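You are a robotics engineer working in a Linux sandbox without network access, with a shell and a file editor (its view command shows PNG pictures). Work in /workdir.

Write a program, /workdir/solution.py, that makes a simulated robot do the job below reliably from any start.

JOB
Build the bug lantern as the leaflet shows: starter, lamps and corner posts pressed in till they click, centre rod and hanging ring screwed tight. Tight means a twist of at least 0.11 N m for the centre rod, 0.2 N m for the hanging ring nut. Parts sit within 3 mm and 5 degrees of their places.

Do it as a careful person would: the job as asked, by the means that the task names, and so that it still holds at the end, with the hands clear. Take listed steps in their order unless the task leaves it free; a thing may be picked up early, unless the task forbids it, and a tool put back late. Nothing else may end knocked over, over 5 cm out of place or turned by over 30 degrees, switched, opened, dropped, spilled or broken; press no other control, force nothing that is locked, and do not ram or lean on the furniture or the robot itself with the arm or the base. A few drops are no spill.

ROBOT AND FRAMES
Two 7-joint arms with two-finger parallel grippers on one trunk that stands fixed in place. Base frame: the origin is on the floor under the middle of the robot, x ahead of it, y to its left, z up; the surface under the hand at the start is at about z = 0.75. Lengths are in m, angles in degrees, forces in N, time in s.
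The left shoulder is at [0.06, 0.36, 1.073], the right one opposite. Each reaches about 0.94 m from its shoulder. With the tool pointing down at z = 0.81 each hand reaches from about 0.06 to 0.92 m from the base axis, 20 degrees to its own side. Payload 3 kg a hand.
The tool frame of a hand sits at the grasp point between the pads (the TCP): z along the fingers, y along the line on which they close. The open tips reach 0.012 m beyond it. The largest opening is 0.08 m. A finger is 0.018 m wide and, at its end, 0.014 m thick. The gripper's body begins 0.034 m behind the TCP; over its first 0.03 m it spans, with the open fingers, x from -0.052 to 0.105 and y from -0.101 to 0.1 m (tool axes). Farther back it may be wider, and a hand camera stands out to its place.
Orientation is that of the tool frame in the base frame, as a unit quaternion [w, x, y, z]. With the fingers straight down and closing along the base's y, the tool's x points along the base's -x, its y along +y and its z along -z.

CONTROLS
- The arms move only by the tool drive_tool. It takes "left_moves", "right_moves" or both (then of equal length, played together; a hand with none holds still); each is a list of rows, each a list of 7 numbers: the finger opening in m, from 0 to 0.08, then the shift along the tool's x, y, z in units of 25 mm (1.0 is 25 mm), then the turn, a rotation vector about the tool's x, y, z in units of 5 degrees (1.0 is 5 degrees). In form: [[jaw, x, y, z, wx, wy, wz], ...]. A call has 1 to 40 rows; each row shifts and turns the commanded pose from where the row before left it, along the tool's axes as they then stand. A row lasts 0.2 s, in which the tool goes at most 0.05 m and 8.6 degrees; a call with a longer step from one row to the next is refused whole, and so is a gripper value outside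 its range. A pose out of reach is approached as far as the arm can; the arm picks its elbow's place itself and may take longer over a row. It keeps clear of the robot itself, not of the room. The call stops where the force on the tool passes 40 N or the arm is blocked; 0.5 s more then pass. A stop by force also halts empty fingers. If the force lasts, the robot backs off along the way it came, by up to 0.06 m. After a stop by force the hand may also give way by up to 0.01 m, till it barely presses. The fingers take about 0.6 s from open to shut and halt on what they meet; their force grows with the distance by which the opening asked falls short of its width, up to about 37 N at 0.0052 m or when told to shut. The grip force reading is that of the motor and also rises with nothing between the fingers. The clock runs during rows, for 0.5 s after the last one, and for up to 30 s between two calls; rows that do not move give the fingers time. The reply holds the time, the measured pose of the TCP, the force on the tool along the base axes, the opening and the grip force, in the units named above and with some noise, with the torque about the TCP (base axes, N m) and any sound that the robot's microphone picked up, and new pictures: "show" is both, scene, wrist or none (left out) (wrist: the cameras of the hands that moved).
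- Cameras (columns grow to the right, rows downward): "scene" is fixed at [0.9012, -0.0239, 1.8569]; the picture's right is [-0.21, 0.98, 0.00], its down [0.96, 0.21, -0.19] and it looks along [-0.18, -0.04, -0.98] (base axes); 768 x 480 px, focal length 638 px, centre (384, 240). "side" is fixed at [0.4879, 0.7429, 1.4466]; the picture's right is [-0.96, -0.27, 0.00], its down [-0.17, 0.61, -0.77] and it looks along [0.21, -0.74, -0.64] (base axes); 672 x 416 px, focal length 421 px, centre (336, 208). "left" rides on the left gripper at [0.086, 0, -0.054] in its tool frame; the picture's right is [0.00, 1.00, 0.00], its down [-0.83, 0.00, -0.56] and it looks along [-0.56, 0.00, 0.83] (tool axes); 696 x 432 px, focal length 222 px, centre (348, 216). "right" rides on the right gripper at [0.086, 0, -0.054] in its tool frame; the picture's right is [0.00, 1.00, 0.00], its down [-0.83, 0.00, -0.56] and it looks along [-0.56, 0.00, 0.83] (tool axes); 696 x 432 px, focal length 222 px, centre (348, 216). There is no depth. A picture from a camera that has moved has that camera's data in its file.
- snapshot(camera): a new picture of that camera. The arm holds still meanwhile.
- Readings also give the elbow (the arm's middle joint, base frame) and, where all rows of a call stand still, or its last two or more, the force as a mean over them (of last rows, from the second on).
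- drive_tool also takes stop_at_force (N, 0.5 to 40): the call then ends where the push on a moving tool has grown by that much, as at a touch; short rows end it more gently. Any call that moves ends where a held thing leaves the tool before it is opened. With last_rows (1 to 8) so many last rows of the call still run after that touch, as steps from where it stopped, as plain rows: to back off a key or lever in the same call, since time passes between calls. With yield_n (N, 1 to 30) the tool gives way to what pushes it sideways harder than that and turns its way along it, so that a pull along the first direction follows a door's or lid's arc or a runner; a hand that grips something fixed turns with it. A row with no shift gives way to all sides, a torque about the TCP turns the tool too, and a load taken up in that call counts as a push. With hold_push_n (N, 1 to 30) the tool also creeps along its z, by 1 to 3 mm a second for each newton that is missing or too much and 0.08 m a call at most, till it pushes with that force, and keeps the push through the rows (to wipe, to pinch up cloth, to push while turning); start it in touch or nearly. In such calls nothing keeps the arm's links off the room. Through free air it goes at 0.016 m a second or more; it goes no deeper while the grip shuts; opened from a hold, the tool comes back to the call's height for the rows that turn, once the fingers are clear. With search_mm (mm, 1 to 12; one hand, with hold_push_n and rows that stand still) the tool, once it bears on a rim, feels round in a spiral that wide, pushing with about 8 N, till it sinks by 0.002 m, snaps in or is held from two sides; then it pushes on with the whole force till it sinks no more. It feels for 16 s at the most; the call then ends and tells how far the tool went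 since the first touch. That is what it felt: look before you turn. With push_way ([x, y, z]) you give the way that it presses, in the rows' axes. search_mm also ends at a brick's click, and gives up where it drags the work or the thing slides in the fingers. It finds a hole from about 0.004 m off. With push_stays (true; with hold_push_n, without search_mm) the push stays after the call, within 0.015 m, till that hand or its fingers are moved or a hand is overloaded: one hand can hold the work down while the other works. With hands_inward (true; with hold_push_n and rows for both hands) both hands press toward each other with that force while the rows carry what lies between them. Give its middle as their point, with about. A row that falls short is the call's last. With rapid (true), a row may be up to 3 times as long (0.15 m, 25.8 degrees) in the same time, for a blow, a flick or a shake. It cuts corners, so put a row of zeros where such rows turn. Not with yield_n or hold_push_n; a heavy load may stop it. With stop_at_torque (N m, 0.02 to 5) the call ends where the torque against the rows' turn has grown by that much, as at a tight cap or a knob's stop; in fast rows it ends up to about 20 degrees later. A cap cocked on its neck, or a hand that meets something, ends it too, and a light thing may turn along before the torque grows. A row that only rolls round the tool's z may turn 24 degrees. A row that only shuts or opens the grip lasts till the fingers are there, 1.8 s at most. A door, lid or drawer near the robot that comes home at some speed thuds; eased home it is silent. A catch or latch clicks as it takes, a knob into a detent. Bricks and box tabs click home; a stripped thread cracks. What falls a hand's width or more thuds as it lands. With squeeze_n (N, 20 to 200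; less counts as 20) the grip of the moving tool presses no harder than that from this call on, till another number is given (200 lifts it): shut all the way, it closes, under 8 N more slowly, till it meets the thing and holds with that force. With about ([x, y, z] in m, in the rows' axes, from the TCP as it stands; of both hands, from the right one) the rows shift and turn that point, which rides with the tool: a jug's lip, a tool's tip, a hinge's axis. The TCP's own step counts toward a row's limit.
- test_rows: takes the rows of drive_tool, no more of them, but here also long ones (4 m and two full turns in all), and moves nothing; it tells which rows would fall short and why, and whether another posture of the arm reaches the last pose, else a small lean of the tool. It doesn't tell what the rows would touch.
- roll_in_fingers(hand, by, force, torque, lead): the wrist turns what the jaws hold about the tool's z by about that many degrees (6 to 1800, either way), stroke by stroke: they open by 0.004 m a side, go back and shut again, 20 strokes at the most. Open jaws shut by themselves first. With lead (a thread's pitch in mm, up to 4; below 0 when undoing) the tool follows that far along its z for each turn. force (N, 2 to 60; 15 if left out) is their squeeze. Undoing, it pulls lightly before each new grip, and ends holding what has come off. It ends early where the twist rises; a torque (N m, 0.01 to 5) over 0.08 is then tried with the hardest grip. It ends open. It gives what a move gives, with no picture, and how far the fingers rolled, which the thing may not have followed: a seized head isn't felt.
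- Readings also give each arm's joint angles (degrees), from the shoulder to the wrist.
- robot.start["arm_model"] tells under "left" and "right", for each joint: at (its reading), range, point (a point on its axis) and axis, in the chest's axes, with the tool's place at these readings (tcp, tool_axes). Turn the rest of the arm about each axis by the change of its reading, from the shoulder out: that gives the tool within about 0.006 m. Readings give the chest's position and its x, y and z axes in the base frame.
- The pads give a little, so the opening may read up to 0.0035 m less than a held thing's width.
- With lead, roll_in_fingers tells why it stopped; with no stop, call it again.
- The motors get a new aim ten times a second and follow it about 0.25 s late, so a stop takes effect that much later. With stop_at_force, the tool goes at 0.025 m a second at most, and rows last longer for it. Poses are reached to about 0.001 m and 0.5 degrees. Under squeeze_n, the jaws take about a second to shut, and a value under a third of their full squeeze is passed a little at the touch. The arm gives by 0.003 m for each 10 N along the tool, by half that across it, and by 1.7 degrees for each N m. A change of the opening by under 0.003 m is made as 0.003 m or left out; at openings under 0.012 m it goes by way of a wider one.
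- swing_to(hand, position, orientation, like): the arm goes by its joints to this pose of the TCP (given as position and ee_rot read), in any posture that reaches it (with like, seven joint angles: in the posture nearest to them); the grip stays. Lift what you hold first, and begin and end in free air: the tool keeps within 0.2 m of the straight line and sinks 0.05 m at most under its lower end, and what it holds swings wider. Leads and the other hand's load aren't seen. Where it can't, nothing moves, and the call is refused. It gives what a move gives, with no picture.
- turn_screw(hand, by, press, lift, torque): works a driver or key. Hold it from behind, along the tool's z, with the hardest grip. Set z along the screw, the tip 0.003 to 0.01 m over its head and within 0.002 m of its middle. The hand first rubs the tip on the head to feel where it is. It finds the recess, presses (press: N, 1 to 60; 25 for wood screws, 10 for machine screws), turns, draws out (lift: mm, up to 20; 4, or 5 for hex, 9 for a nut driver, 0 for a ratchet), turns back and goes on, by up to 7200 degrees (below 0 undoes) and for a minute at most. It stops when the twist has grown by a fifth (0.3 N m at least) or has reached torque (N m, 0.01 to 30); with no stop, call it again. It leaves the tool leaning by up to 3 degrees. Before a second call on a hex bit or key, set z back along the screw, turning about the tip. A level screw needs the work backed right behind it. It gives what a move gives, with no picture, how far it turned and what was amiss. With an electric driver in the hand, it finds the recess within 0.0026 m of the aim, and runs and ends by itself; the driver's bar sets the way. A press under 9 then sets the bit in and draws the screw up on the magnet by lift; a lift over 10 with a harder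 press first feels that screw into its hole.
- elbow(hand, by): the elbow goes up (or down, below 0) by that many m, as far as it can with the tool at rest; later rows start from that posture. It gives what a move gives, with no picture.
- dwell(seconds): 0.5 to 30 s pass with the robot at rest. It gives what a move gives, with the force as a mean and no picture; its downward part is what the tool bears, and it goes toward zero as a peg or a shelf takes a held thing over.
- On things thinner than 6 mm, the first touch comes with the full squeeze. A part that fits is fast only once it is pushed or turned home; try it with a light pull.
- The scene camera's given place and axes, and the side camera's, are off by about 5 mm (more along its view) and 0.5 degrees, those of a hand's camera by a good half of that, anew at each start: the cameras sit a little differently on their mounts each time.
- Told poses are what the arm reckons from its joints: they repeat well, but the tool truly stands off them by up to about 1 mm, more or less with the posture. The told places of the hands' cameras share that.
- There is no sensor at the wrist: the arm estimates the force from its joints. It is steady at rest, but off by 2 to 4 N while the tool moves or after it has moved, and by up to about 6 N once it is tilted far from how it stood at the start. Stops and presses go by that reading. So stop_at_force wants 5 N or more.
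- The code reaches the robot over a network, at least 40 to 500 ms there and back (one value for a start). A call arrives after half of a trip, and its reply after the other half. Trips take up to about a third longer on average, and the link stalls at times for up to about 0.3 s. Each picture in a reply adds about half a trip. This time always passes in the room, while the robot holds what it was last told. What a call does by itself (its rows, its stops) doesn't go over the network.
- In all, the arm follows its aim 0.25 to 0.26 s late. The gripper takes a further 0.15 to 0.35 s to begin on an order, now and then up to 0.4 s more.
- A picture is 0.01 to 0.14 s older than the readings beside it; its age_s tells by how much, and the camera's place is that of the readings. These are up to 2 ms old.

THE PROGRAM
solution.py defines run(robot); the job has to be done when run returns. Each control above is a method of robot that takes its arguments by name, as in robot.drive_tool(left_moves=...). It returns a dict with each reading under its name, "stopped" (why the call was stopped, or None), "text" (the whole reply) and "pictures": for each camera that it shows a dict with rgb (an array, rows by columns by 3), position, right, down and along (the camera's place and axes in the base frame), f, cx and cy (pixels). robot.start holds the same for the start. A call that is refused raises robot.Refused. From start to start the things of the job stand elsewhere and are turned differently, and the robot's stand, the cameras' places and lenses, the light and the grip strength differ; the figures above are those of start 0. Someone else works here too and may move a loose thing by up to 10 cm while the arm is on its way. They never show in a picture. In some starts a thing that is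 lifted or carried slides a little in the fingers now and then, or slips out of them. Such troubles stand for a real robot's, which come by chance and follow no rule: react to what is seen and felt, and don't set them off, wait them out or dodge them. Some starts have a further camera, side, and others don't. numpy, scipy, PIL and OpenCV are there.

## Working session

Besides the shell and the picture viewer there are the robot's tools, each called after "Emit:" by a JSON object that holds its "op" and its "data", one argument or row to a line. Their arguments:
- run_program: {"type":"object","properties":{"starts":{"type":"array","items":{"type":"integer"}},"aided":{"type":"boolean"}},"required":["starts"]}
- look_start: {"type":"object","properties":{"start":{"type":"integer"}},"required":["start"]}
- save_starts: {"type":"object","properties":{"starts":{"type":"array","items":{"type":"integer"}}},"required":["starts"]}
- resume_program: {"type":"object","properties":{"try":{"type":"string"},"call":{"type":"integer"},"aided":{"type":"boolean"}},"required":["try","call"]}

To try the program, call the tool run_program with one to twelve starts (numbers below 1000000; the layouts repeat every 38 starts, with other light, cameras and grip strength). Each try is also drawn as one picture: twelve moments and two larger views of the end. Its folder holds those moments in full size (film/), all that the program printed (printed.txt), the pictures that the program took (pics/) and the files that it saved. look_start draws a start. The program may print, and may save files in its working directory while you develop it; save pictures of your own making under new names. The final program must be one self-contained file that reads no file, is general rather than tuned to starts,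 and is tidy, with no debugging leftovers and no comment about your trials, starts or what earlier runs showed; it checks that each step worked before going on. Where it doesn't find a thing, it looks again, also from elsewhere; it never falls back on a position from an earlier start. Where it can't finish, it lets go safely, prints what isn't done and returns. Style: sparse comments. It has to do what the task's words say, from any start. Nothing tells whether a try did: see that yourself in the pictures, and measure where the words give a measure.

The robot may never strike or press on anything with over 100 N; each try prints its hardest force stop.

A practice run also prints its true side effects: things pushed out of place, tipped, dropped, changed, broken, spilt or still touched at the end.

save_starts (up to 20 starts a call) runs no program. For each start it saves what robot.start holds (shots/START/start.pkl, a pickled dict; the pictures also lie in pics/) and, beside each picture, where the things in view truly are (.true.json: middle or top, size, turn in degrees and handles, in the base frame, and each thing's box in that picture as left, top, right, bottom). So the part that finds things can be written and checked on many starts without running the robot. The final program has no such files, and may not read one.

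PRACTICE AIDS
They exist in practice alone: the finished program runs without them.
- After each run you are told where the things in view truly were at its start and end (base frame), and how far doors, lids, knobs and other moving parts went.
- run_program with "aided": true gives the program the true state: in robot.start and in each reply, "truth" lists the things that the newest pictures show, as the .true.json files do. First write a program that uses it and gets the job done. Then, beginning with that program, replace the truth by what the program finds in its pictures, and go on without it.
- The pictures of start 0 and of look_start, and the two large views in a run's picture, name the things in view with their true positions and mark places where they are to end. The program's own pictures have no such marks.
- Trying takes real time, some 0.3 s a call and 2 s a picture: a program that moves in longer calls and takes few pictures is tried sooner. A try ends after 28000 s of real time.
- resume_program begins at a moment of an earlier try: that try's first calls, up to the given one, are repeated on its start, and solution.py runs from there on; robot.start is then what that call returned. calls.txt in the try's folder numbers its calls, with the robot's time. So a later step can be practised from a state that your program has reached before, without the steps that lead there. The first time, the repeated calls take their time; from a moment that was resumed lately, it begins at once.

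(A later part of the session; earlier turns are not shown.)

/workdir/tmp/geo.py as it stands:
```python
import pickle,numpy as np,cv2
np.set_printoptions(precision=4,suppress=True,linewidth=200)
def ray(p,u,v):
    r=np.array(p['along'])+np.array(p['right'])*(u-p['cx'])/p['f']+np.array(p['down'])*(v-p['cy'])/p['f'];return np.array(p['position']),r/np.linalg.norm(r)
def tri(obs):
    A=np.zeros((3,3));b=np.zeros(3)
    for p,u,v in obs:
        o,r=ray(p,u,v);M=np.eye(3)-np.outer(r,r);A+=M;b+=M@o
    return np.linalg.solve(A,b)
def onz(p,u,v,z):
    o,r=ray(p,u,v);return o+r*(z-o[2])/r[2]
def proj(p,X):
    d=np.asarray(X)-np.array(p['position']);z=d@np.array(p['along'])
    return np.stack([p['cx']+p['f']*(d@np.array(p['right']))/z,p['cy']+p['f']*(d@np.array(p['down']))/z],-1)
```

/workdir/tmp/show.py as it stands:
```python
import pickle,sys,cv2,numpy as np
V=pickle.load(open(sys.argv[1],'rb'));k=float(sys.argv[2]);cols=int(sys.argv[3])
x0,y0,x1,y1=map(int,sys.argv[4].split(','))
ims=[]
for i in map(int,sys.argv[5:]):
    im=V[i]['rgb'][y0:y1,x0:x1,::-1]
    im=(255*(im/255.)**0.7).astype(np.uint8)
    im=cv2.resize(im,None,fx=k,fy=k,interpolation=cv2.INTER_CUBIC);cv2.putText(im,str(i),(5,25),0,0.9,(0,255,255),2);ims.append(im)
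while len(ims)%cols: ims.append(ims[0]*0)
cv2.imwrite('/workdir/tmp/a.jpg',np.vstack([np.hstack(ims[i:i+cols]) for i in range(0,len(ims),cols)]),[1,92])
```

Emit:
{"op": "run_program", "data": {
  "starts": [3,7],
  "aided": true
}}

```text
start 3: the program ran to its end; ended at 87 s after 46 calls; force stops 0; side effects: none; picture: runs/007_start3/film.png
truly, at the start (base frame, m): bug lantern base middle [0.693, 0.056, 0.773], turned -91.0 degrees; guard panel middle [0.668, 0.458, 0.806], turned 0.0 degrees; guard panel middle [0.668, 0.408, 0.806], turned 0.0 degrees; guard panel middle [0.668, 0.358, 0.806], turned 0.0 degrees; guard panel middle [0.668, 0.308, 0.806], turned 0.0 degrees; wire grid middle [0.668, 0.254, 0.804], turned 0.0 degrees; wire grid middle [0.668, 0.204, 0.804], turned 0.0 degrees; lantern roof middle [0.685, -0.162, 0.772], turned 0.0 degrees; corner post middle [0.795, 0.21, 0.814], turned 0.0 degrees; corner post middle [0.795, 0.29, 0.814], turned 0.0 degrees; corner post middle [0.795, 0.37, 0.814], turned 0.0 degrees; corner post middle [0.795, 0.45, 0.814], turned 0.0 degrees; violet lamp middle [0.874, -0.203, 0.758], turned -99.0 degrees; violet lamp middle [0.879, -0.329, 0.758], turned -112.0 degrees; lamp starter middle [0.62, -0.355, 0.771], turned 0.0 degrees; centre rod middle [0.805, -0.275, 0.834], turned 0.0 degrees
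truly, at the end (base frame, m): bug lantern base middle [0.693, 0.056, 0.773], turned -91.0 degrees; guard panel middle [0.668, 0.458, 0.806], turned 0.0 degrees; guard panel middle [0.668, 0.408, 0.806], turned 0.0 degrees; guard panel middle [0.668, 0.358, 0.806], turned 0.0 degrees; guard panel middle [0.668, 0.308, 0.806], turned 0.0 degrees; wire grid middle [0.668, 0.254, 0.804], turned 0.0 degrees; wire grid middle [0.669, 0.203, 0.804], turned 0.0 degrees; lantern roof middle [0.685, -0.162, 0.772], turned 0.0 degrees; corner post middle [0.795, 0.21, 0.814], turned 0.0 degrees; corner post middle [0.795, 0.29, 0.814], turned 0.0 degrees; corner post middle [0.795, 0.37, 0.814], turned 0.0 degrees; corner post middle [0.795, 0.45, 0.814], turned 0.0 degrees; violet lamp middle [0.874, -0.203, 0.758], turned -99.0 degrees; violet lamp middle [0.879, -0.329, 0.758], turned -112.0 degrees; lamp starter middle [0.62, -0.355, 0.771], turned 0.0 degrees; centre rod middle [0.805, -0.275, 0.834], turned 0.0 degrees
.4] T [0.33, -0.55, -0.05] gap 0.0801 0.0  
w112 t40.5 l [0.6784 0.0718 0.8842] err [0.2 1.  1.1] 0.24 F [-0.2, 0.0, 1.7] T [0.09, -0.14, -0.01] gap 0.0801 0.1  
w121 t43.7 l [0.6936 0.0546 0.8505] err [0.6 0.2 0.5] 0.37 F [0.3, -1.0, 1.1] T [0.04, -0.08, 0.07] gap 0.0801 0.0  
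w129 t46.6 l [0.6935 0.0211 0.8558] err [0.5 0.4 1. ] 0.36 F [-0.7, -1.0, -0.5] T [0.22, -0.19, -0.07] gap 0.0801 0.1  
w140 t50.0 l [0.7077 0.0712 0.8836] err [-0.1  0.4  0.5] 0.29 F [1.4, -2.8, 1.9] T [0.37, 0.07, -0.01] gap 0.0801 0.0  
w148 t53.2 l [0.6916 0.056  0.8507] err [0.2 0.  0.7] 0.32 F [0.5, -1.1, 0.1] T [0.25, 0.02, 0.11] gap 0.0801 0.1  
w157 t56.0 l [0.657  0.056  0.8456] err [0.  0.  0.8] 0.26 F [-0.1, -2.9, 0.9] T [0.34, -0.26, -0.05] gap 0.0801 0.2  
skip base -180 -25 [0.73400726 0.056      0.85182061] 0.01579802733725521
w170 t60.6 l [0.6932 0.1112 0.9334] err [0.2 0.6 0.7] 0.16 F [-1.8, 0.9, 1.9] T [-0.09, -0.24, -0.05] gap 0.0801 0.1  
w183 t65.0 l [0.6386 0.0567 0.9331] err [0.2 0.7 0.4] 0.28 F [-1.2, -3.2, 1.2] T [0.5, -0.18, -0.03] gap 0.0801 0.1  
w193 t68.7 l [0.6756 0.0258 0.9043] err [0.1 0.1 0.5] 0.28 F [0.4, -1.2, 1.0] T [0.07, 0.08, 0.06] gap 0.0801 0.1  
w201 t71.5 l [0.6941 0.0885 0.9005] err [0.5 0.5 0.5] 0.28 F [-0.1, -0.9, 1.4] T [0.14, -0.23, -0.09] gap 0.0801 0.0  
w204 t72.7 l [0.63   0.121  0.9003] err [-0.1 -0.1  0.3] 0.27 F [1.9, -0.9, 1.3] T [0.3, 0.06, 0.0] gap 0.05 0.1  
w218 t77.3 l [0.631  0.1208 0.8197] err [ 0.9 -0.3 22.7] 0.37 F [-0.9, 0.3, 0.8] T [0.07, -0.2, -0.06] gap 0.05 0.1 stopped in row 3 (left hand): the force on the tool changed by as much as was asked; the commanded pose now lies on the row's line, as far along as the tool got {'stopped in row 3 (left hand)': "the force on the tool changed by as much as was asked; the commanded pose now lies on the row's line, as far along as the tool got"}
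w234 t79.7 l [0.6302 0.1217 0.8199] err [-0.8  0.9  0.2] 0.20 F [0.0, -1.1, 2.2] T [0.37, -0.29, -0.1] gap 0.0 34.1  
w251 t82.3 l [0.5676 0.1219 0.8198] err [-1.4  1.1  0.1] 0.53 F [0.3, -0.1, 2.0] T [0.23, -0.06, 0.04] gap 0.0 33.9  
[{'name': 'bug lantern base', 'centre': [0.693, 0.056, 0.773], 'size': [0.164, 0.164, 0.046], 'yaw': -91.0, 'tilt': 0, 'foot_top_z': [0.75, 0.796]}]
w260 t84.5 l [0.5678 0.122  0.8198] err [-1.2  1.2  0.1] 0.47 F [0.4, -0.2, 2.1] T [0.23, -0.06, 0.04] gap 0.0503 0.1  
w264 t86.1 l [0.5672 0.1223 0.9696] err [-1.8  1.5 -0.1] 0.32 F [-1.2, 1.1, 0.9] T [-0.06, -0.19, -0.08] gap 0.0503 0.0  
wall 07:03:49

start 7: the program ran to its end; ended at 60 s after 33 calls; force stops 0; side effects: none; picture: runs/007_start7/film.png
truly, at the start (base frame, m): bug lantern base middle [0.76, 0.048, 0.773], turned -102.0 degrees; guard panel middle [0.668, 0.458, 0.806], turned 0.0 degrees; guard panel middle [0.668, 0.408, 0.806], turned 0.0 degrees; guard panel middle [0.668, 0.358, 0.806], turned 0.0 degrees; guard panel middle [0.668, 0.308, 0.806], turned 0.0 degrees; wire grid middle [0.668, 0.254, 0.804], turned 0.0 degrees; wire grid middle [0.668, 0.204, 0.804], turned 0.0 degrees; lantern roof middle [0.737, -0.153, 0.772], turned -178.0 degrees; corner post middle [0.795, 0.21, 0.814], turned 0.0 degrees; corner post middle [0.795, 0.29, 0.814], turned 0.0 degrees; corner post middle [0.795, 0.37, 0.814], turned 0.0 degrees; corner post middle [0.795, 0.45, 0.814], turned 0.0 degrees; violet lamp middle [0.862, -0.363, 0.758], turned 79.0 degrees; violet lamp middle [0.905, -0.259, 0.758], turned 113.0 degrees; lamp starter middle [0.62, -0.355, 0.771], turned 0.0 degrees; centre rod middle [0.805, -0.275, 0.834], turned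 0.0 degrees
truly, at the end (base frame, m): bug lantern base middle [0.76, 0.048, 0.773], turned -102.0 degrees; guard panel middle [0.668, 0.458, 0.806], turned 0.0 degrees; guard panel middle [0.668, 0.408, 0.806], turned 0.0 degrees; guard panel middle [0.668, 0.358, 0.806], turned 0.0 degrees; guard panel middle [0.668, 0.308, 0.806], turned 0.0 degrees; wire grid middle [0.667, 0.254, 0.804], turned 0.0 degrees; wire grid middle [0.666, 0.204, 0.804], turned 0.0 degrees; lantern roof middle [0.737, -0.153, 0.772], turned -178.0 degrees; corner post middle [0.794, 0.209, 0.814], turned 0.0 degrees; corner post middle [0.794, 0.289, 0.814], turned 0.0 degrees; corner post middle [0.795, 0.369, 0.814], turned 0.0 degrees; corner post middle [0.795, 0.449, 0.814], turned 0.0 degrees; violet lamp middle [0.862, -0.363, 0.758], turned 79.0 degrees; violet lamp middle [0.905, -0.259, 0.758], turned 113.0 degrees; lamp starter middle [0.62, -0.355, 0.771], turned 0.0 degrees; centre rod middle [0.805, -0.275, 0.834], turned 0.0 degrees
489 0.8439] err [ 0.7  0.9 -0.2] 0.31 F [-0.5, 0.4, -0.2] T [0.17, -0.24, -0.02] gap 0.08 0.0  
w44 t16.4 l [0.7461 0.0637 0.8825] err [ 0.9  0.9 -0.6] 0.23 F [-1.8, 0.6, 0.0] T [0.01, -0.14, 0.06] gap 0.08 0.1  
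w52 t19.6 l [0.7608 0.0477 0.8501] err [0.8 1.3 0.1] 0.14 F [-0.8, 0.7, 0.7] T [0.09, 0.05, 0.06] gap 0.08 0.1  
skip base -90 30 [0.76      0.0126888 0.8547858] 0.023221909760775192
w63 t22.8 l [0.7754 0.0644 0.8824] err [ 0.6  1.6 -0.7] 0.21 F [-0.2, -0.7, -0.4] T [0.17, 0.06, -0.08] gap 0.08 0.0  
w72 t26.1 l [0.7595 0.0492 0.8495] err [ 1.1  1.2 -0.5] 0.34 F [0.0, 1.6, 0.8] T [-0.04, 0.02, 0.03] gap 0.08 0.0  
w80 t28.9 l [0.7253 0.0488 0.8445] err [ 1.3  0.8 -0.3] 0.42 F [-0.6, 1.0, 0.8] T [0.09, -0.09, 0.07] gap 0.08 0.0  
skip base -180 -25 [0.80100726 0.048      0.85182061] 0.06828060805919707
w92 t33.3 l [0.7613 0.1039 0.9321] err [ 1.3  1.3 -0.6] 0.23 F [-1.3, 0.6, 0.4] T [0.06, -0.09, -0.06] gap 0.08 0.2  
w103 t37.8 l [0.7062 0.0495 0.9324] err [ 0.8  1.5 -0.3] 0.26 F [-1.7, 1.4, -0.4] T [0.0, -0.1, -0.04] gap 0.08 0.1  
w112 t41.4 l [0.7434 0.0189 0.9036] err [ 0.9  1.2 -0.2] 0.15 F [-0.9, 0.7, 0.6] T [-0.01, 0.0, -0.16] gap 0.08 0.0  
w120 t44.4 l [0.7675 0.0807 0.8998] err [ 0.8  1.4 -0.2] 0.06 F [-2.6, -1.7, 0.6] T [0.18, -0.36, 0.11] gap 0.08 0.0  
w123 t45.7 l [0.7112 0.1249 0.8994] err [ 0.5  1.  -0.6] 0.21 F [-0.6, -1.1, 0.4] T [0.38, -0.05, 0.05] gap 0.05 0.1  
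w135 t50.2 l [0.7126 0.1247 0.8188] err [ 1.9  0.8 21.8] 0.37 F [-1.9, -0.6, 1.1] T [0.21, -0.12, 0.06] gap 0.05 0.0 stopped in row 3 (left hand): the force on the tool changed by as much as was asked; the commanded pose now lies on the row's line, as far along as the tool got {'stopped in row 3 (left hand)': "the force on the tool changed by as much as was asked; the commanded pose now lies on the row's line, as far along as the tool got"}
w149 t52.6 l [0.7114 0.1246 0.8191] err [-1.2 -0.1  0.3] 0.26 F [-0.7, -0.1, 2.4] T [0.38, 0.01, -0.11] gap 0.0 29.1  
w167 t55.2 l [0.6493 0.1247 0.8196] err [-1.3  0.   0.8] 0.24 F [1.2, 0.0, 2.1] T [0.39, 0.03, -0.07] gap 0.0 28.6  
[{'name': 'bug lantern base', 'centre': [0.76, 0.048, 0.773], 'size': [0.164, 0.164, 0.046], 'yaw': -102.0, 'tilt': 0, 'foot_top_z': [0.75, 0.796]}]
w183 t57.7 l [0.6494 0.125  0.8197] err [-1.2  0.3  0.9] 0.16 F [-1.8, -0.3, 3.5] T [0.41, -0.29, 0.03] gap 0.0503 0.1  
w190 t59.3 l [0.6501 0.1258 0.969 ] err [-0.5  1.1  0.2] 0.47 F [-1.8, 0.3, -1.0] T [0.03, -0.19, 0.05] gap 0.0503 0.1  
wall 07:02:35
```

```bash
cd /workdir; ls runs; grep wall runs/00[78]*/printed.txt; cut -c1-200 runs/007*/printed.txt
```

```text
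003_start3
004_start3
005_start3
006_start3
007_start3
007_start7
runs/007_start3/printed.txt:wall 06:59:23
runs/007_start3/printed.txt:wall 07:03:49
runs/007_start7/printed.txt:wall 06:59:23
runs/007_start7/printed.txt:wall 07:02:35
wall 06:59:23
w5 t1.6 r [ 0.4999 -0.15    1.0494] err [-0.1  0.  -0.6] 0.11 F [0.7, 0.5, -0.1] T [-0.12, 0.28, -0.32] gap 0.0801 0.1  
w16 t5.8 l [0.5004 0.1002 1.1206] err [0.4 0.2 0.6] 0.14 F [1.3, -1.0, 2.3] T [0.24, 0.04, -0.34] gap 0.0801 0.0  
w28 t10.2 r [ 0.5003 -0.1497  1.0503] err [0.3 0.3 0.3] 0.20 F [0.7, -0.3, 0.5] T [-0.13, 0.08, -0.22] gap 0.0801 0.1  
w39 t14.7 r [ 0.4998 -0.0498  1.0846] err [-0.2  0.2 -0.4] 0.16 F [0.3, -1.2, -0.5] T [-0.03, 0.1, -0.2] gap 0.0206 0.1  
w50 t19.2 r [ 0.5001 -0.0497  1.0849] err [ 0.1  0.3 -0.1] 0.14 F [0.9, -0.7, 0.3] T [0.09, 0.05, -0.12] gap 0.0206 0.1  
w61 t22.9 r [ 0.5004 -0.3503  1.0498] err [ 0.4 -0.3 -0.2] 0.28 F [-0.2, 0.2, 0.7] T [0.04, 0.04, -0.13] gap 0.0801 0.0  
w70 t26.3 l [0.6624 0.1062 1.0006] err [-0.6  0.2  0.6] 0.28 F [0.8, -0.8, 2.8] T [-0.06, -0.03, -0.08] gap 0.0801 0.0  
w75 t28.5 l [0.6579 0.0563 0.904 ] err [-0.2  0.3  0.2] 0.16 F [0.1, 0.4, -0.3] T [0.02, 0.09, 0.02] gap 0.0801 0.1  
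w83 t31.0 l [0.7054 0.0563 0.8336] err [-0.5  0.3  0.1] 0.26 F [-0.5, -0.8, 0.7] T [0.14, -0.05, -0.05] gap 0.0801 0.1  
w92 t33.7 l [0.7181 0.0564 0.8457] err [-0.4  0.4  0.5] 0.24 F [-2.0, -0.5, 3.2] T [0.08, -0.36, 0.02] gap 0.0801 0.1  
w101 t37.0 l [0.6647 0.0559 0.8444] err [-0.2 -0.1  0.3] 0.18 F [-1.8, -2.0, 0.4] T [0.33, -0.55, -0.05] gap 0.0801 0.0  
w112 t40.5 l [0.6784 0.0718 0.8842] err [0.2 1.  1.1] 0.24 F [-0.2, 0.0, 1.7] T [0.09, -0.14, -0.01] gap 0.0801 0.1  
w121 t43.7 l [0.6936 0.0546 0.8505] err [0.6 0.2 0.5] 0.37 F [0.3, -1.0, 1.1] T [0.04, -0.08, 0.07] gap 0.0801 0.0  
w129 t46.6 l [0.6935 0.0211 0.8558] err [0.5 0.4 1. ] 0.36 F [-0.7, -1.0, -0.5] T [0.22, -0.19, -0.07] gap 0.0801 0.1  
w140 t50.0 l [0.7077 0.0712 0.8836] err [-0.1  0.4  0.5] 0.29 F [1.4, -2.8, 1.9] T [0.37, 0.07, -0.01] gap 0.0801 0.0  
w148 t53.2 l [0.6916 0.056  0.8507] err [0.2 0.  0.7] 0.32 F [0.5, -1.1, 0.1] T [0.25, 0.02, 0.11] gap 0.0801 0.1  
w157 t56.0 l [0.657  0.056  0.8456] err [0.  0.  0.8] 0.26 F [-0.1, -2.9, 0.9] T [0.34, -0.26, -0.05] gap 0.0801 0.2  
skip base -180 -25 [0.73400726 0.056      0.85182061] 0.01579802733725521
w170 t60.6 l [0.6932 0.1112 0.9334] err [0.2 0.6 0.7] 0.16 F [-1.8, 0.9, 1.9] T [-0.09, -0.24, -0.05] gap 0.0801 0.1  
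w183 t65.0 l [0.6386 0.0567 0.9331] err [0.2 0.7 0.4] 0.28 F [-1.2, -3.2, 1.2] T [0.5, -0.18, -0.03] gap 0.0801 0.1  
w193 t68.7 l [0.6756 0.0258 0.9043] err [0.1 0.1 0.5] 0.28 F [0.4, -1.2, 1.0] T [0.07, 0.08, 0.06] gap 0.0801 0.1  
w201 t71.5 l [0.6941 0.0885 0.9005] err [0.5 0.5 0.5] 0.28 F [-0.1, -0.9, 1.4] T [0.14, -0.23, -0.09] gap 0.0801 0.0  
w204 t72.7 l [0.63   0.121  0.9003] err [-0.1 -0.1  0.3] 0.27 F [1.9, -0.9, 1.3] T [0.3, 0.06, 0.0] gap 0.05 0.1  
w218 t77.3 l [0.631  0.1208 0.8197] err [ 0.9 -0.3 22.7] 0.37 F [-0.9, 0.3, 0.8] T [0.07, -0.2, -0.06] gap 0.05 0.1 stopped in row 3 (left hand): the force on the tool changed by as much as was asked;
w234 t79.7 l [0.6302 0.1217 0.8199] err [-0.8  0.9  0.2] 0.20 F [0.0, -1.1, 2.2] T [0.37, -0.29, -0.1] gap 0.0 34.1  
w251 t82.3 l [0.5676 0.1219 0.8198] err [-1.4  1.1  0.1] 0.53 F [0.3, -0.1, 2.0] T [0.23, -0.06, 0.04] gap 0.0 33.9  
[{'name': 'bug lantern base', 'centre': [0.693, 0.056, 0.773], 'size': [0.164, 0.164, 0.046], 'yaw': -91.0, 'tilt': 0, 'foot_top_z': [0.75, 0.796]}]
w260 t84.5 l [0.5678 0.122  0.8198] err [-1.2  1.2  0.1] 0.47 F [0.4, -0.2, 2.1] T [0.23, -0.06, 0.04] gap 0.0503 0.1  
w264 t86.1 l [0.5672 0.1223 0.9696] err [-1.8  1.5 -0.1] 0.32 F [-1.2, 1.1, 0.9] T [-0.06, -0.19, -0.08] gap 0.0503 0.0  
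wall 07:03:49
wall 06:59:23
w4 t1.6 r [ 0.4996 -0.3499  1.0502] err [-0.4  0.1  0.2] 0.26 F [-0.3, 1.4, -1.0] T [0.02, 0.07, -0.05] gap 0.08 0.1  
w13 t5.6 l [0.73   0.0986 0.9987] err [ 0.   0.6 -1.3] 0.16 F [-1.2, 1.1, 0.1] T [-0.02, 0.0, -0.02] gap 0.08 0.0  
w19 t7.8 l [0.7257 0.0488 0.9028] err [ 0.6  0.8 -1. ] 0.00 F [-1.2, 0.8, 0.1] T [0.09, -0.06, 0.05] gap 0.08 0.1  
w27 t10.1 l [0.7733 0.0489 0.8329] err [ 0.4  0.9 -0.6] 0.11 F [-2.2, 0.0, 0.9] T [0.1, -0.18, 0.03] gap 0.08 0.0  
skip base 0 20 [0.78547525 0.048      0.84524149] 0.042251345371962755
w34 t13.0 l [0.7326 0.0489 0.8439] err [ 0.7  0.9 -0.2] 0.31 F [-0.5, 0.4, -0.2] T [0.17, -0.24, -0.02] gap 0.08 0.0  
w44 t16.4 l [0.7461 0.0637 0.8825] err [ 0.9  0.9 -0.6] 0.23 F [-1.8, 0.6, 0.0] T [0.01, -0.14, 0.06] gap 0.08 0.1  
w52 t19.6 l [0.7608 0.0477 0.8501] err [0.8 1.3 0.1] 0.14 F [-0.8, 0.7, 0.7] T [0.09, 0.05, 0.06] gap 0.08 0.1  
skip base -90 30 [0.76      0.0126888 0.8547858] 0.023221909760775192
w63 t22.8 l [0.7754 0.0644 0.8824] err [ 0.6  1.6 -0.7] 0.21 F [-0.2, -0.7, -0.4] T [0.17, 0.06, -0.08] gap 0.08 0.0  
w72 t26.1 l [0.7595 0.0492 0.8495] err [ 1.1  1.2 -0.5] 0.34 F [0.0, 1.6, 0.8] T [-0.04, 0.02, 0.03] gap 0.08 0.0  
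w80 t28.9 l [0.7253 0.0488 0.8445] err [ 1.3  0.8 -0.3] 0.42 F [-0.6, 1.0, 0.8] T [0.09, -0.09, 0.07] gap 0.08 0.0  
skip base -180 -25 [0.80100726 0.048      0.85182061] 0.06828060805919707
w92 t33.3 l [0.7613 0.1039 0.9321] err [ 1.3  1.3 -0.6] 0.23 F [-1.3, 0.6, 0.4] T [0.06, -0.09, -0.06] gap 0.08 0.2  
w103 t37.8 l [0.7062 0.0495 0.9324] err [ 0.8  1.5 -0.3] 0.26 F [-1.7, 1.4, -0.4] T [0.0, -0.1, -0.04] gap 0.08 0.1  
w112 t41.4 l [0.7434 0.0189 0.9036] err [ 0.9  1.2 -0.2] 0.15 F [-0.9, 0.7, 0.6] T [-0.01, 0.0, -0.16] gap 0.08 0.0  
w120 t44.4 l [0.7675 0.0807 0.8998] err [ 0.8  1.4 -0.2] 0.06 F [-2.6, -1.7, 0.6] T [0.18, -0.36, 0.11] gap 0.08 0.0  
w123 t45.7 l [0.7112 0.1249 0.8994] err [ 0.5  1.  -0.6] 0.21 F [-0.6, -1.1, 0.4] T [0.38, -0.05, 0.05] gap 0.05 0.1  
w135 t50.2 l [0.7126 0.1247 0.8188] err [ 1.9  0.8 21.8] 0.37 F [-1.9, -0.6, 1.1] T [0.21, -0.12, 0.06] gap 0.05 0.0 stopped in row 3 (left hand): the force on the tool changed by as much as was asked
w149 t52.6 l [0.7114 0.1246 0.8191] err [-1.2 -0.1  0.3] 0.26 F [-0.7, -0.1, 2.4] T [0.38, 0.01, -0.11] gap 0.0 29.1  
w167 t55.2 l [0.6493 0.1247 0.8196] err [-1.3  0.   0.8] 0.24 F [1.2, 0.0, 2.1] T [0.39, 0.03, -0.07] gap 0.0 28.6  
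[{'name': 'bug lantern base', 'centre': [0.76, 0.048, 0.773], 'size': [0.164, 0.164, 0.046], 'yaw': -102.0, 'tilt': 0, 'foot_top_z': [0.75, 0.796]}]
w183 t57.7 l [0.6494 0.125  0.8197] err [-1.2  0.3  0.9] 0.16 F [-1.8, -0.3, 3.5] T [0.41, -0.29, 0.03] gap 0.0503 0.1  
w190 t59.3 l [0.6501 0.1258 0.969 ] err [-0.5  1.1  0.2] 0.47 F [-1.8, 0.3, -1.0] T [0.03, -0.19, 0.05] gap 0.0503 0.1  
wall 07:02:35
```

```bash
cd /workdir; python3 tmp/show.py runs/007_start3/views.pkl 1.3 2 0,0,696,432 0 1 2 3; python3 tmp/ba.py runs/007_start3/views.pkl 2>&1 | tail -8;  python3 tmp/ba.py runs/007_start7/views.pkl 2>&1 | tail -8
```

```text
left [ 0.0865 -0.     -0.0545] [0.0003 0.0005 0.0002]
[[-0.0005 -0.8273 -0.5617]
 [ 1.     -0.0007  0.0002]
 [-0.0005 -0.5617  0.8273]] 0.0015694682692879028 222.4
684
6 mm [ 1.0863 -0.1445  5.5598] deg [-0.015  0.305 -0.06 ] [] med 0.8359101958295098 1.8433512539941188
8 mm [1.062  0.1664 4.8714] deg [ 0.109   0.3176 -0.0402] [0.0054 0.0014] med 0.8139558147709265 1.8433512539941188
10 mm [0.8326 0.0753 4.9066] deg [ 0.0781 -0.1493 -0.0895] [ 0.0084  0.0032 -2.247   0.0652] med 0.7681008107826086 1.8433512539941188
left [ 0.0864  0.0002 -0.0544] [0.0002 0.0004 0.0001]
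[[-0.0006 -0.8264 -0.563 ]
 [ 1.     -0.0005 -0.0002]
 [-0.0001 -0.563   0.8265]] 0.0012780711201390382 222.4
436
6 mm [ 2.5844 -3.3009 -1.9439] deg [-0.0197  0.1793 -0.0761] [] med 0.5737145513783881 1.7424143229258717
8 mm [ 2.7468 -3.319   0.1294] deg [-0.0602  0.1301  0.1302] [0.0009 0.0181] med 0.5509492758152221 1.7424143229258717
10 mm [ 2.9254 -2.7069 -1.0175] deg [ 0.3899 -0.2086  0.5651] [-0.0099  0.0175 -1.3664 -1.5188] med 0.5522422367738227 1.7424143229258717
```

View /workdir/tmp/a.jpg

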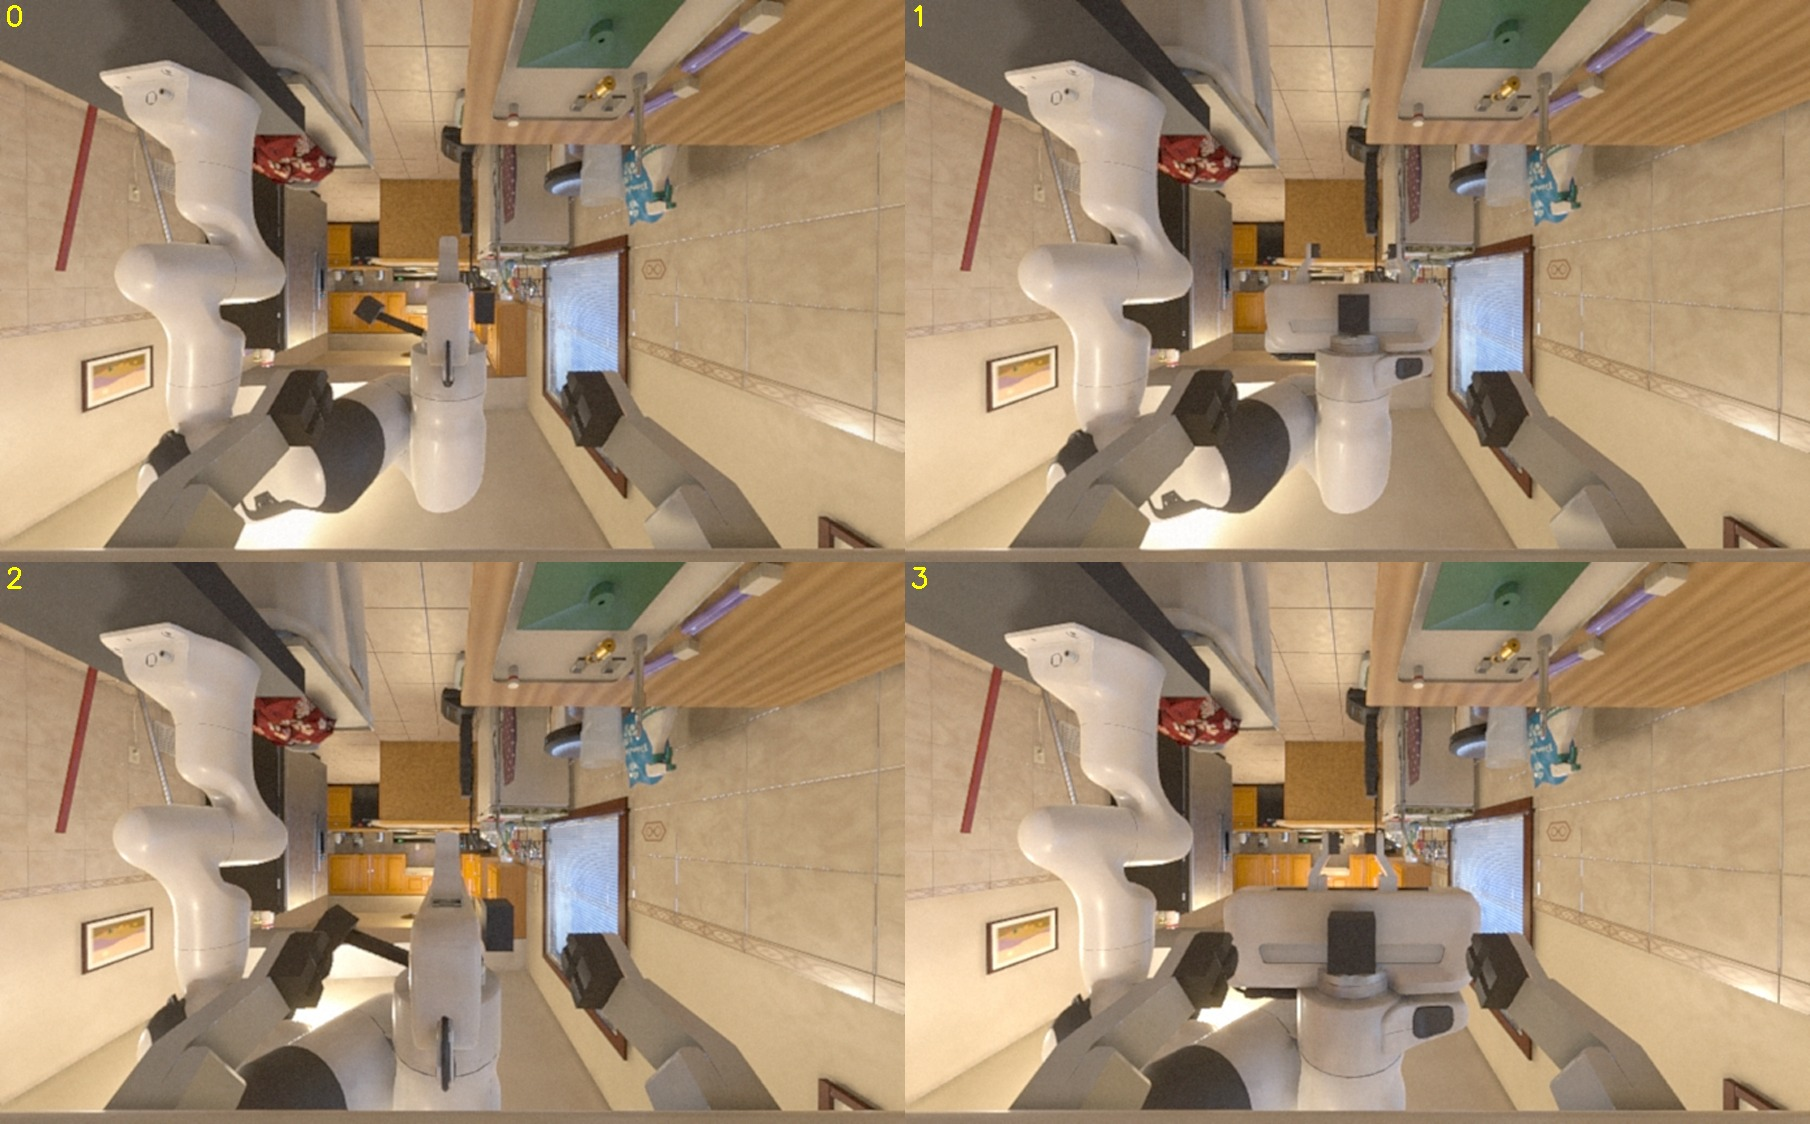

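```bash
cd /workdir; cat >> tmp/geo.py <<'E'
from scipy.spatial.transform import Rotation as Rot
def Rz(d): return Rot.from_euler('z',d,degrees=True).as_matrix()
def fix(v,t,r):
    C=np.c_[v['right'],v['down'],v['along']];w=dict(v)
    w['position']=v['position']+C@np.array(t)/1000;C=C@Rot.from_rotvec(np.radians(r)).as_matrix()
    w['right'],w['down'],w['along']=C.T;return w
def ortho(v,O,ex,ey,w,h,res=0.0002,grid=0.01):
    a=np.arange(-w,w,res);b=np.arange(h,-h,-res);A,B=np.meshgrid(a,b)
    X=np.array(O)+A[...,None]*np.array(ex)+B[...,None]*np.array(ey);uv=proj(v,X).astype(np.float32)-0.5
    im=cv2.remap(v['rgb'][:,:,::-1],uv[...,0],uv[...,1],cv2.INTER_CUBIC);im=(255*(im/255.)**0.65).astype(np.uint8)
    if grid:
        for x in np.arange(-20,21)*grid:
            for y in np.arange(-20,21)*grid:
                cv2.circle(im,(int(round((x+w)/res)),int(round((h-y)/res))),2 if abs(x*y)<1e-9 else 1,(0,0,255),-1)
    return im
E
python3 - <<'E'
exec(open('/workdir/tmp/geo.py').read())
V=[fix(v,[1.09,-0.14,5.56],[-0.015,0.305,-0.06]) for v in pickle.load(open('/workdir/runs/007_start3/views.pkl','rb')) if v['tag']=='base']
R=Rz(-91)
for i,v in enumerate(V): print(i,R.T@(v['position']-[0.693,0.056,0.75]))
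ims=[ortho(V[i],[0.693,0.056,0.75+z],R[:,0],R[:,1],0.09,0.09,0.0002) for i,z in ((9,0.038),(9,0.046),(1,0.038),(3,0.038))]
cv2.imwrite('/workdir/tmp/a.jpg',np.vstack([np.hstack(ims[:2]),np.hstack(ims[2:])]))
E
```

```text
0 [-0.0001 -0.1186  0.2038]
1 [-0.0009 -0.0712  0.1339]
2 [-0.0016 -0.0365  0.1709]
3 [ 0.0002 -0.125   0.1045]
4 [-0.0745 -0.0744  0.1836]
5 [-0.0826 -0.0003  0.1498]
6 [-0.013   0.0007  0.1903]
7 [-0.0758  0.0725  0.1832]
8 [-0.0013  0.0814  0.1508]
9 [-0.0001  0.0112  0.1804]
10 [-0.139  -0.0014  0.2331]
11 [-0.0001 -0.1383  0.2327]
12 [ 0.1019 -0.0579  0.2042]
```

View /workdir/tmp/a.jpg

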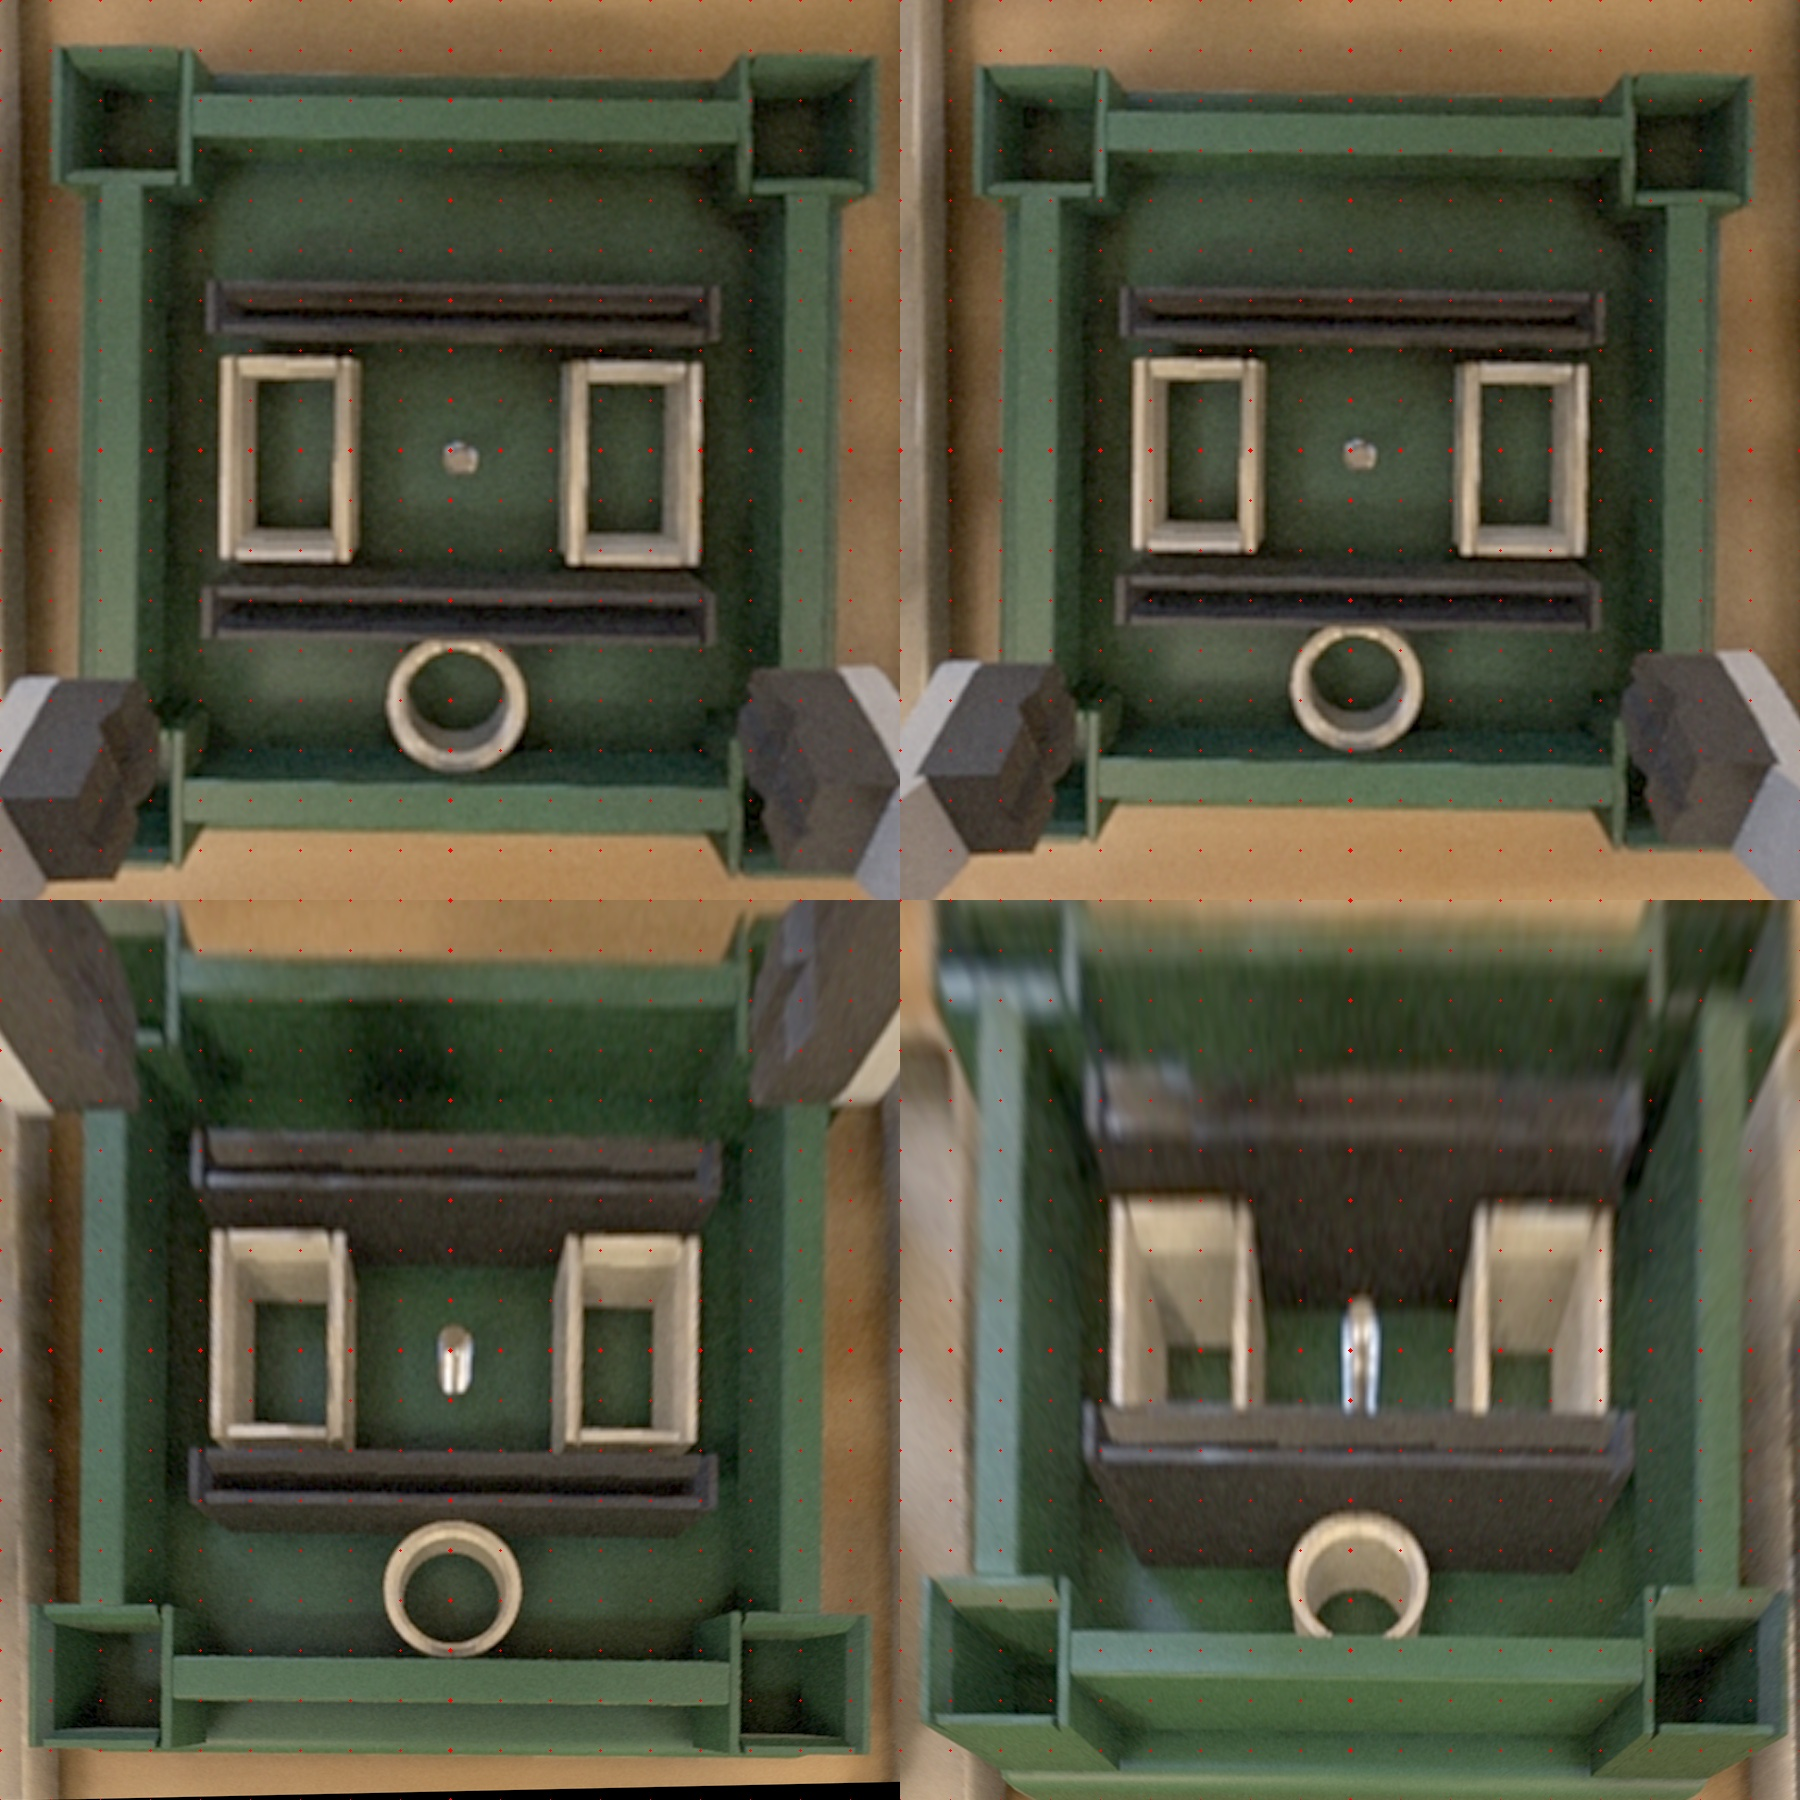

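```bash
cd /workdir; python3 - <<'E'
exec(open('/workdir/tmp/geo.py').read())
A=pickle.load(open('/workdir/runs/005_start3/views.pkl','rb'))
V=[fix(v,[1.63,5.13,2.2],[-0.16,0.316,0.095]) for v in A]
ims=[ortho(V[i],[0.805,-0.275,0.754+0.085],[0,-1,0],[0,0,1],0.03,0.09,0.0002) for i in (48,49)]
ims+=[np.vstack([ortho(V[36],[0.62,-0.355,0.774],[0,-1,0],[0,0,1],0.045,0.045,0.0002),ortho(V[34],[0.685,-0.162,0.774],[0,-1,0],[0,0,1],0.045,0.045,0.0002)])]
ims+=[np.vstack([ortho(V[39],[0.75,-0.305,0.766],[0,-1,0],[1,0,0],0.045,0.045,0.0002),ortho(V[50],[0.75,-0.305,0.766],[0,-1,0],[1,0,0],0.045,0.045,0.0002)])]
top=np.hstack(ims)
ims=[ortho(V[i],[0.874,-0.203,0.759],Rz(-99)[:,0],Rz(-99)[:,1],0.075,0.03,0.0002) for i in (41,)]+[ortho(V[i],[0.879,-0.329,0.759],Rz(-112)[:,0],Rz(-112)[:,1],0.075,0.03,0.0002) for i in (41,)]
bot=np.hstack(ims)
cv2.imwrite('/workdir/tmp/a.jpg',np.vstack([top,bot[:,:top.shape[1]]]))
for i in range(32,51): print(i,V[i]['position'],end=' ')
E
```

```text
32 [ 0.6168 -0.1625  0.8876] 33 [ 0.6772 -0.1622  0.9221] 34 [ 0.5759 -0.1617  0.8366] 35 [ 0.557  -0.3548  0.8733] 36 [ 0.5109 -0.3553  0.82  ] 37 [ 0.6184 -0.4204  0.8735] 38 [ 0.6    -0.3049  0.9845] 39 [ 0.7086 -0.3052  1.0151] 40 [ 0.4421 -0.4781  0.9366] 41 [ 0.7423 -0.2741  0.9986] 42 [ 0.7001 -0.2751  0.9554] 43 [ 0.7564 -0.3558  0.972 ] 44 [ 0.5167 -0.2031  0.9363] 45 [ 0.6261 -0.2938  0.9538] 46 [ 0.522  -0.3288  0.9367] 47 [ 0.6139 -0.3292  0.9545] 48 [ 0.6399 -0.276   0.8945] 49 [ 0.64   -0.2754  0.8546] 50 [ 0.6489 -0.2743  0.8428] 
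```

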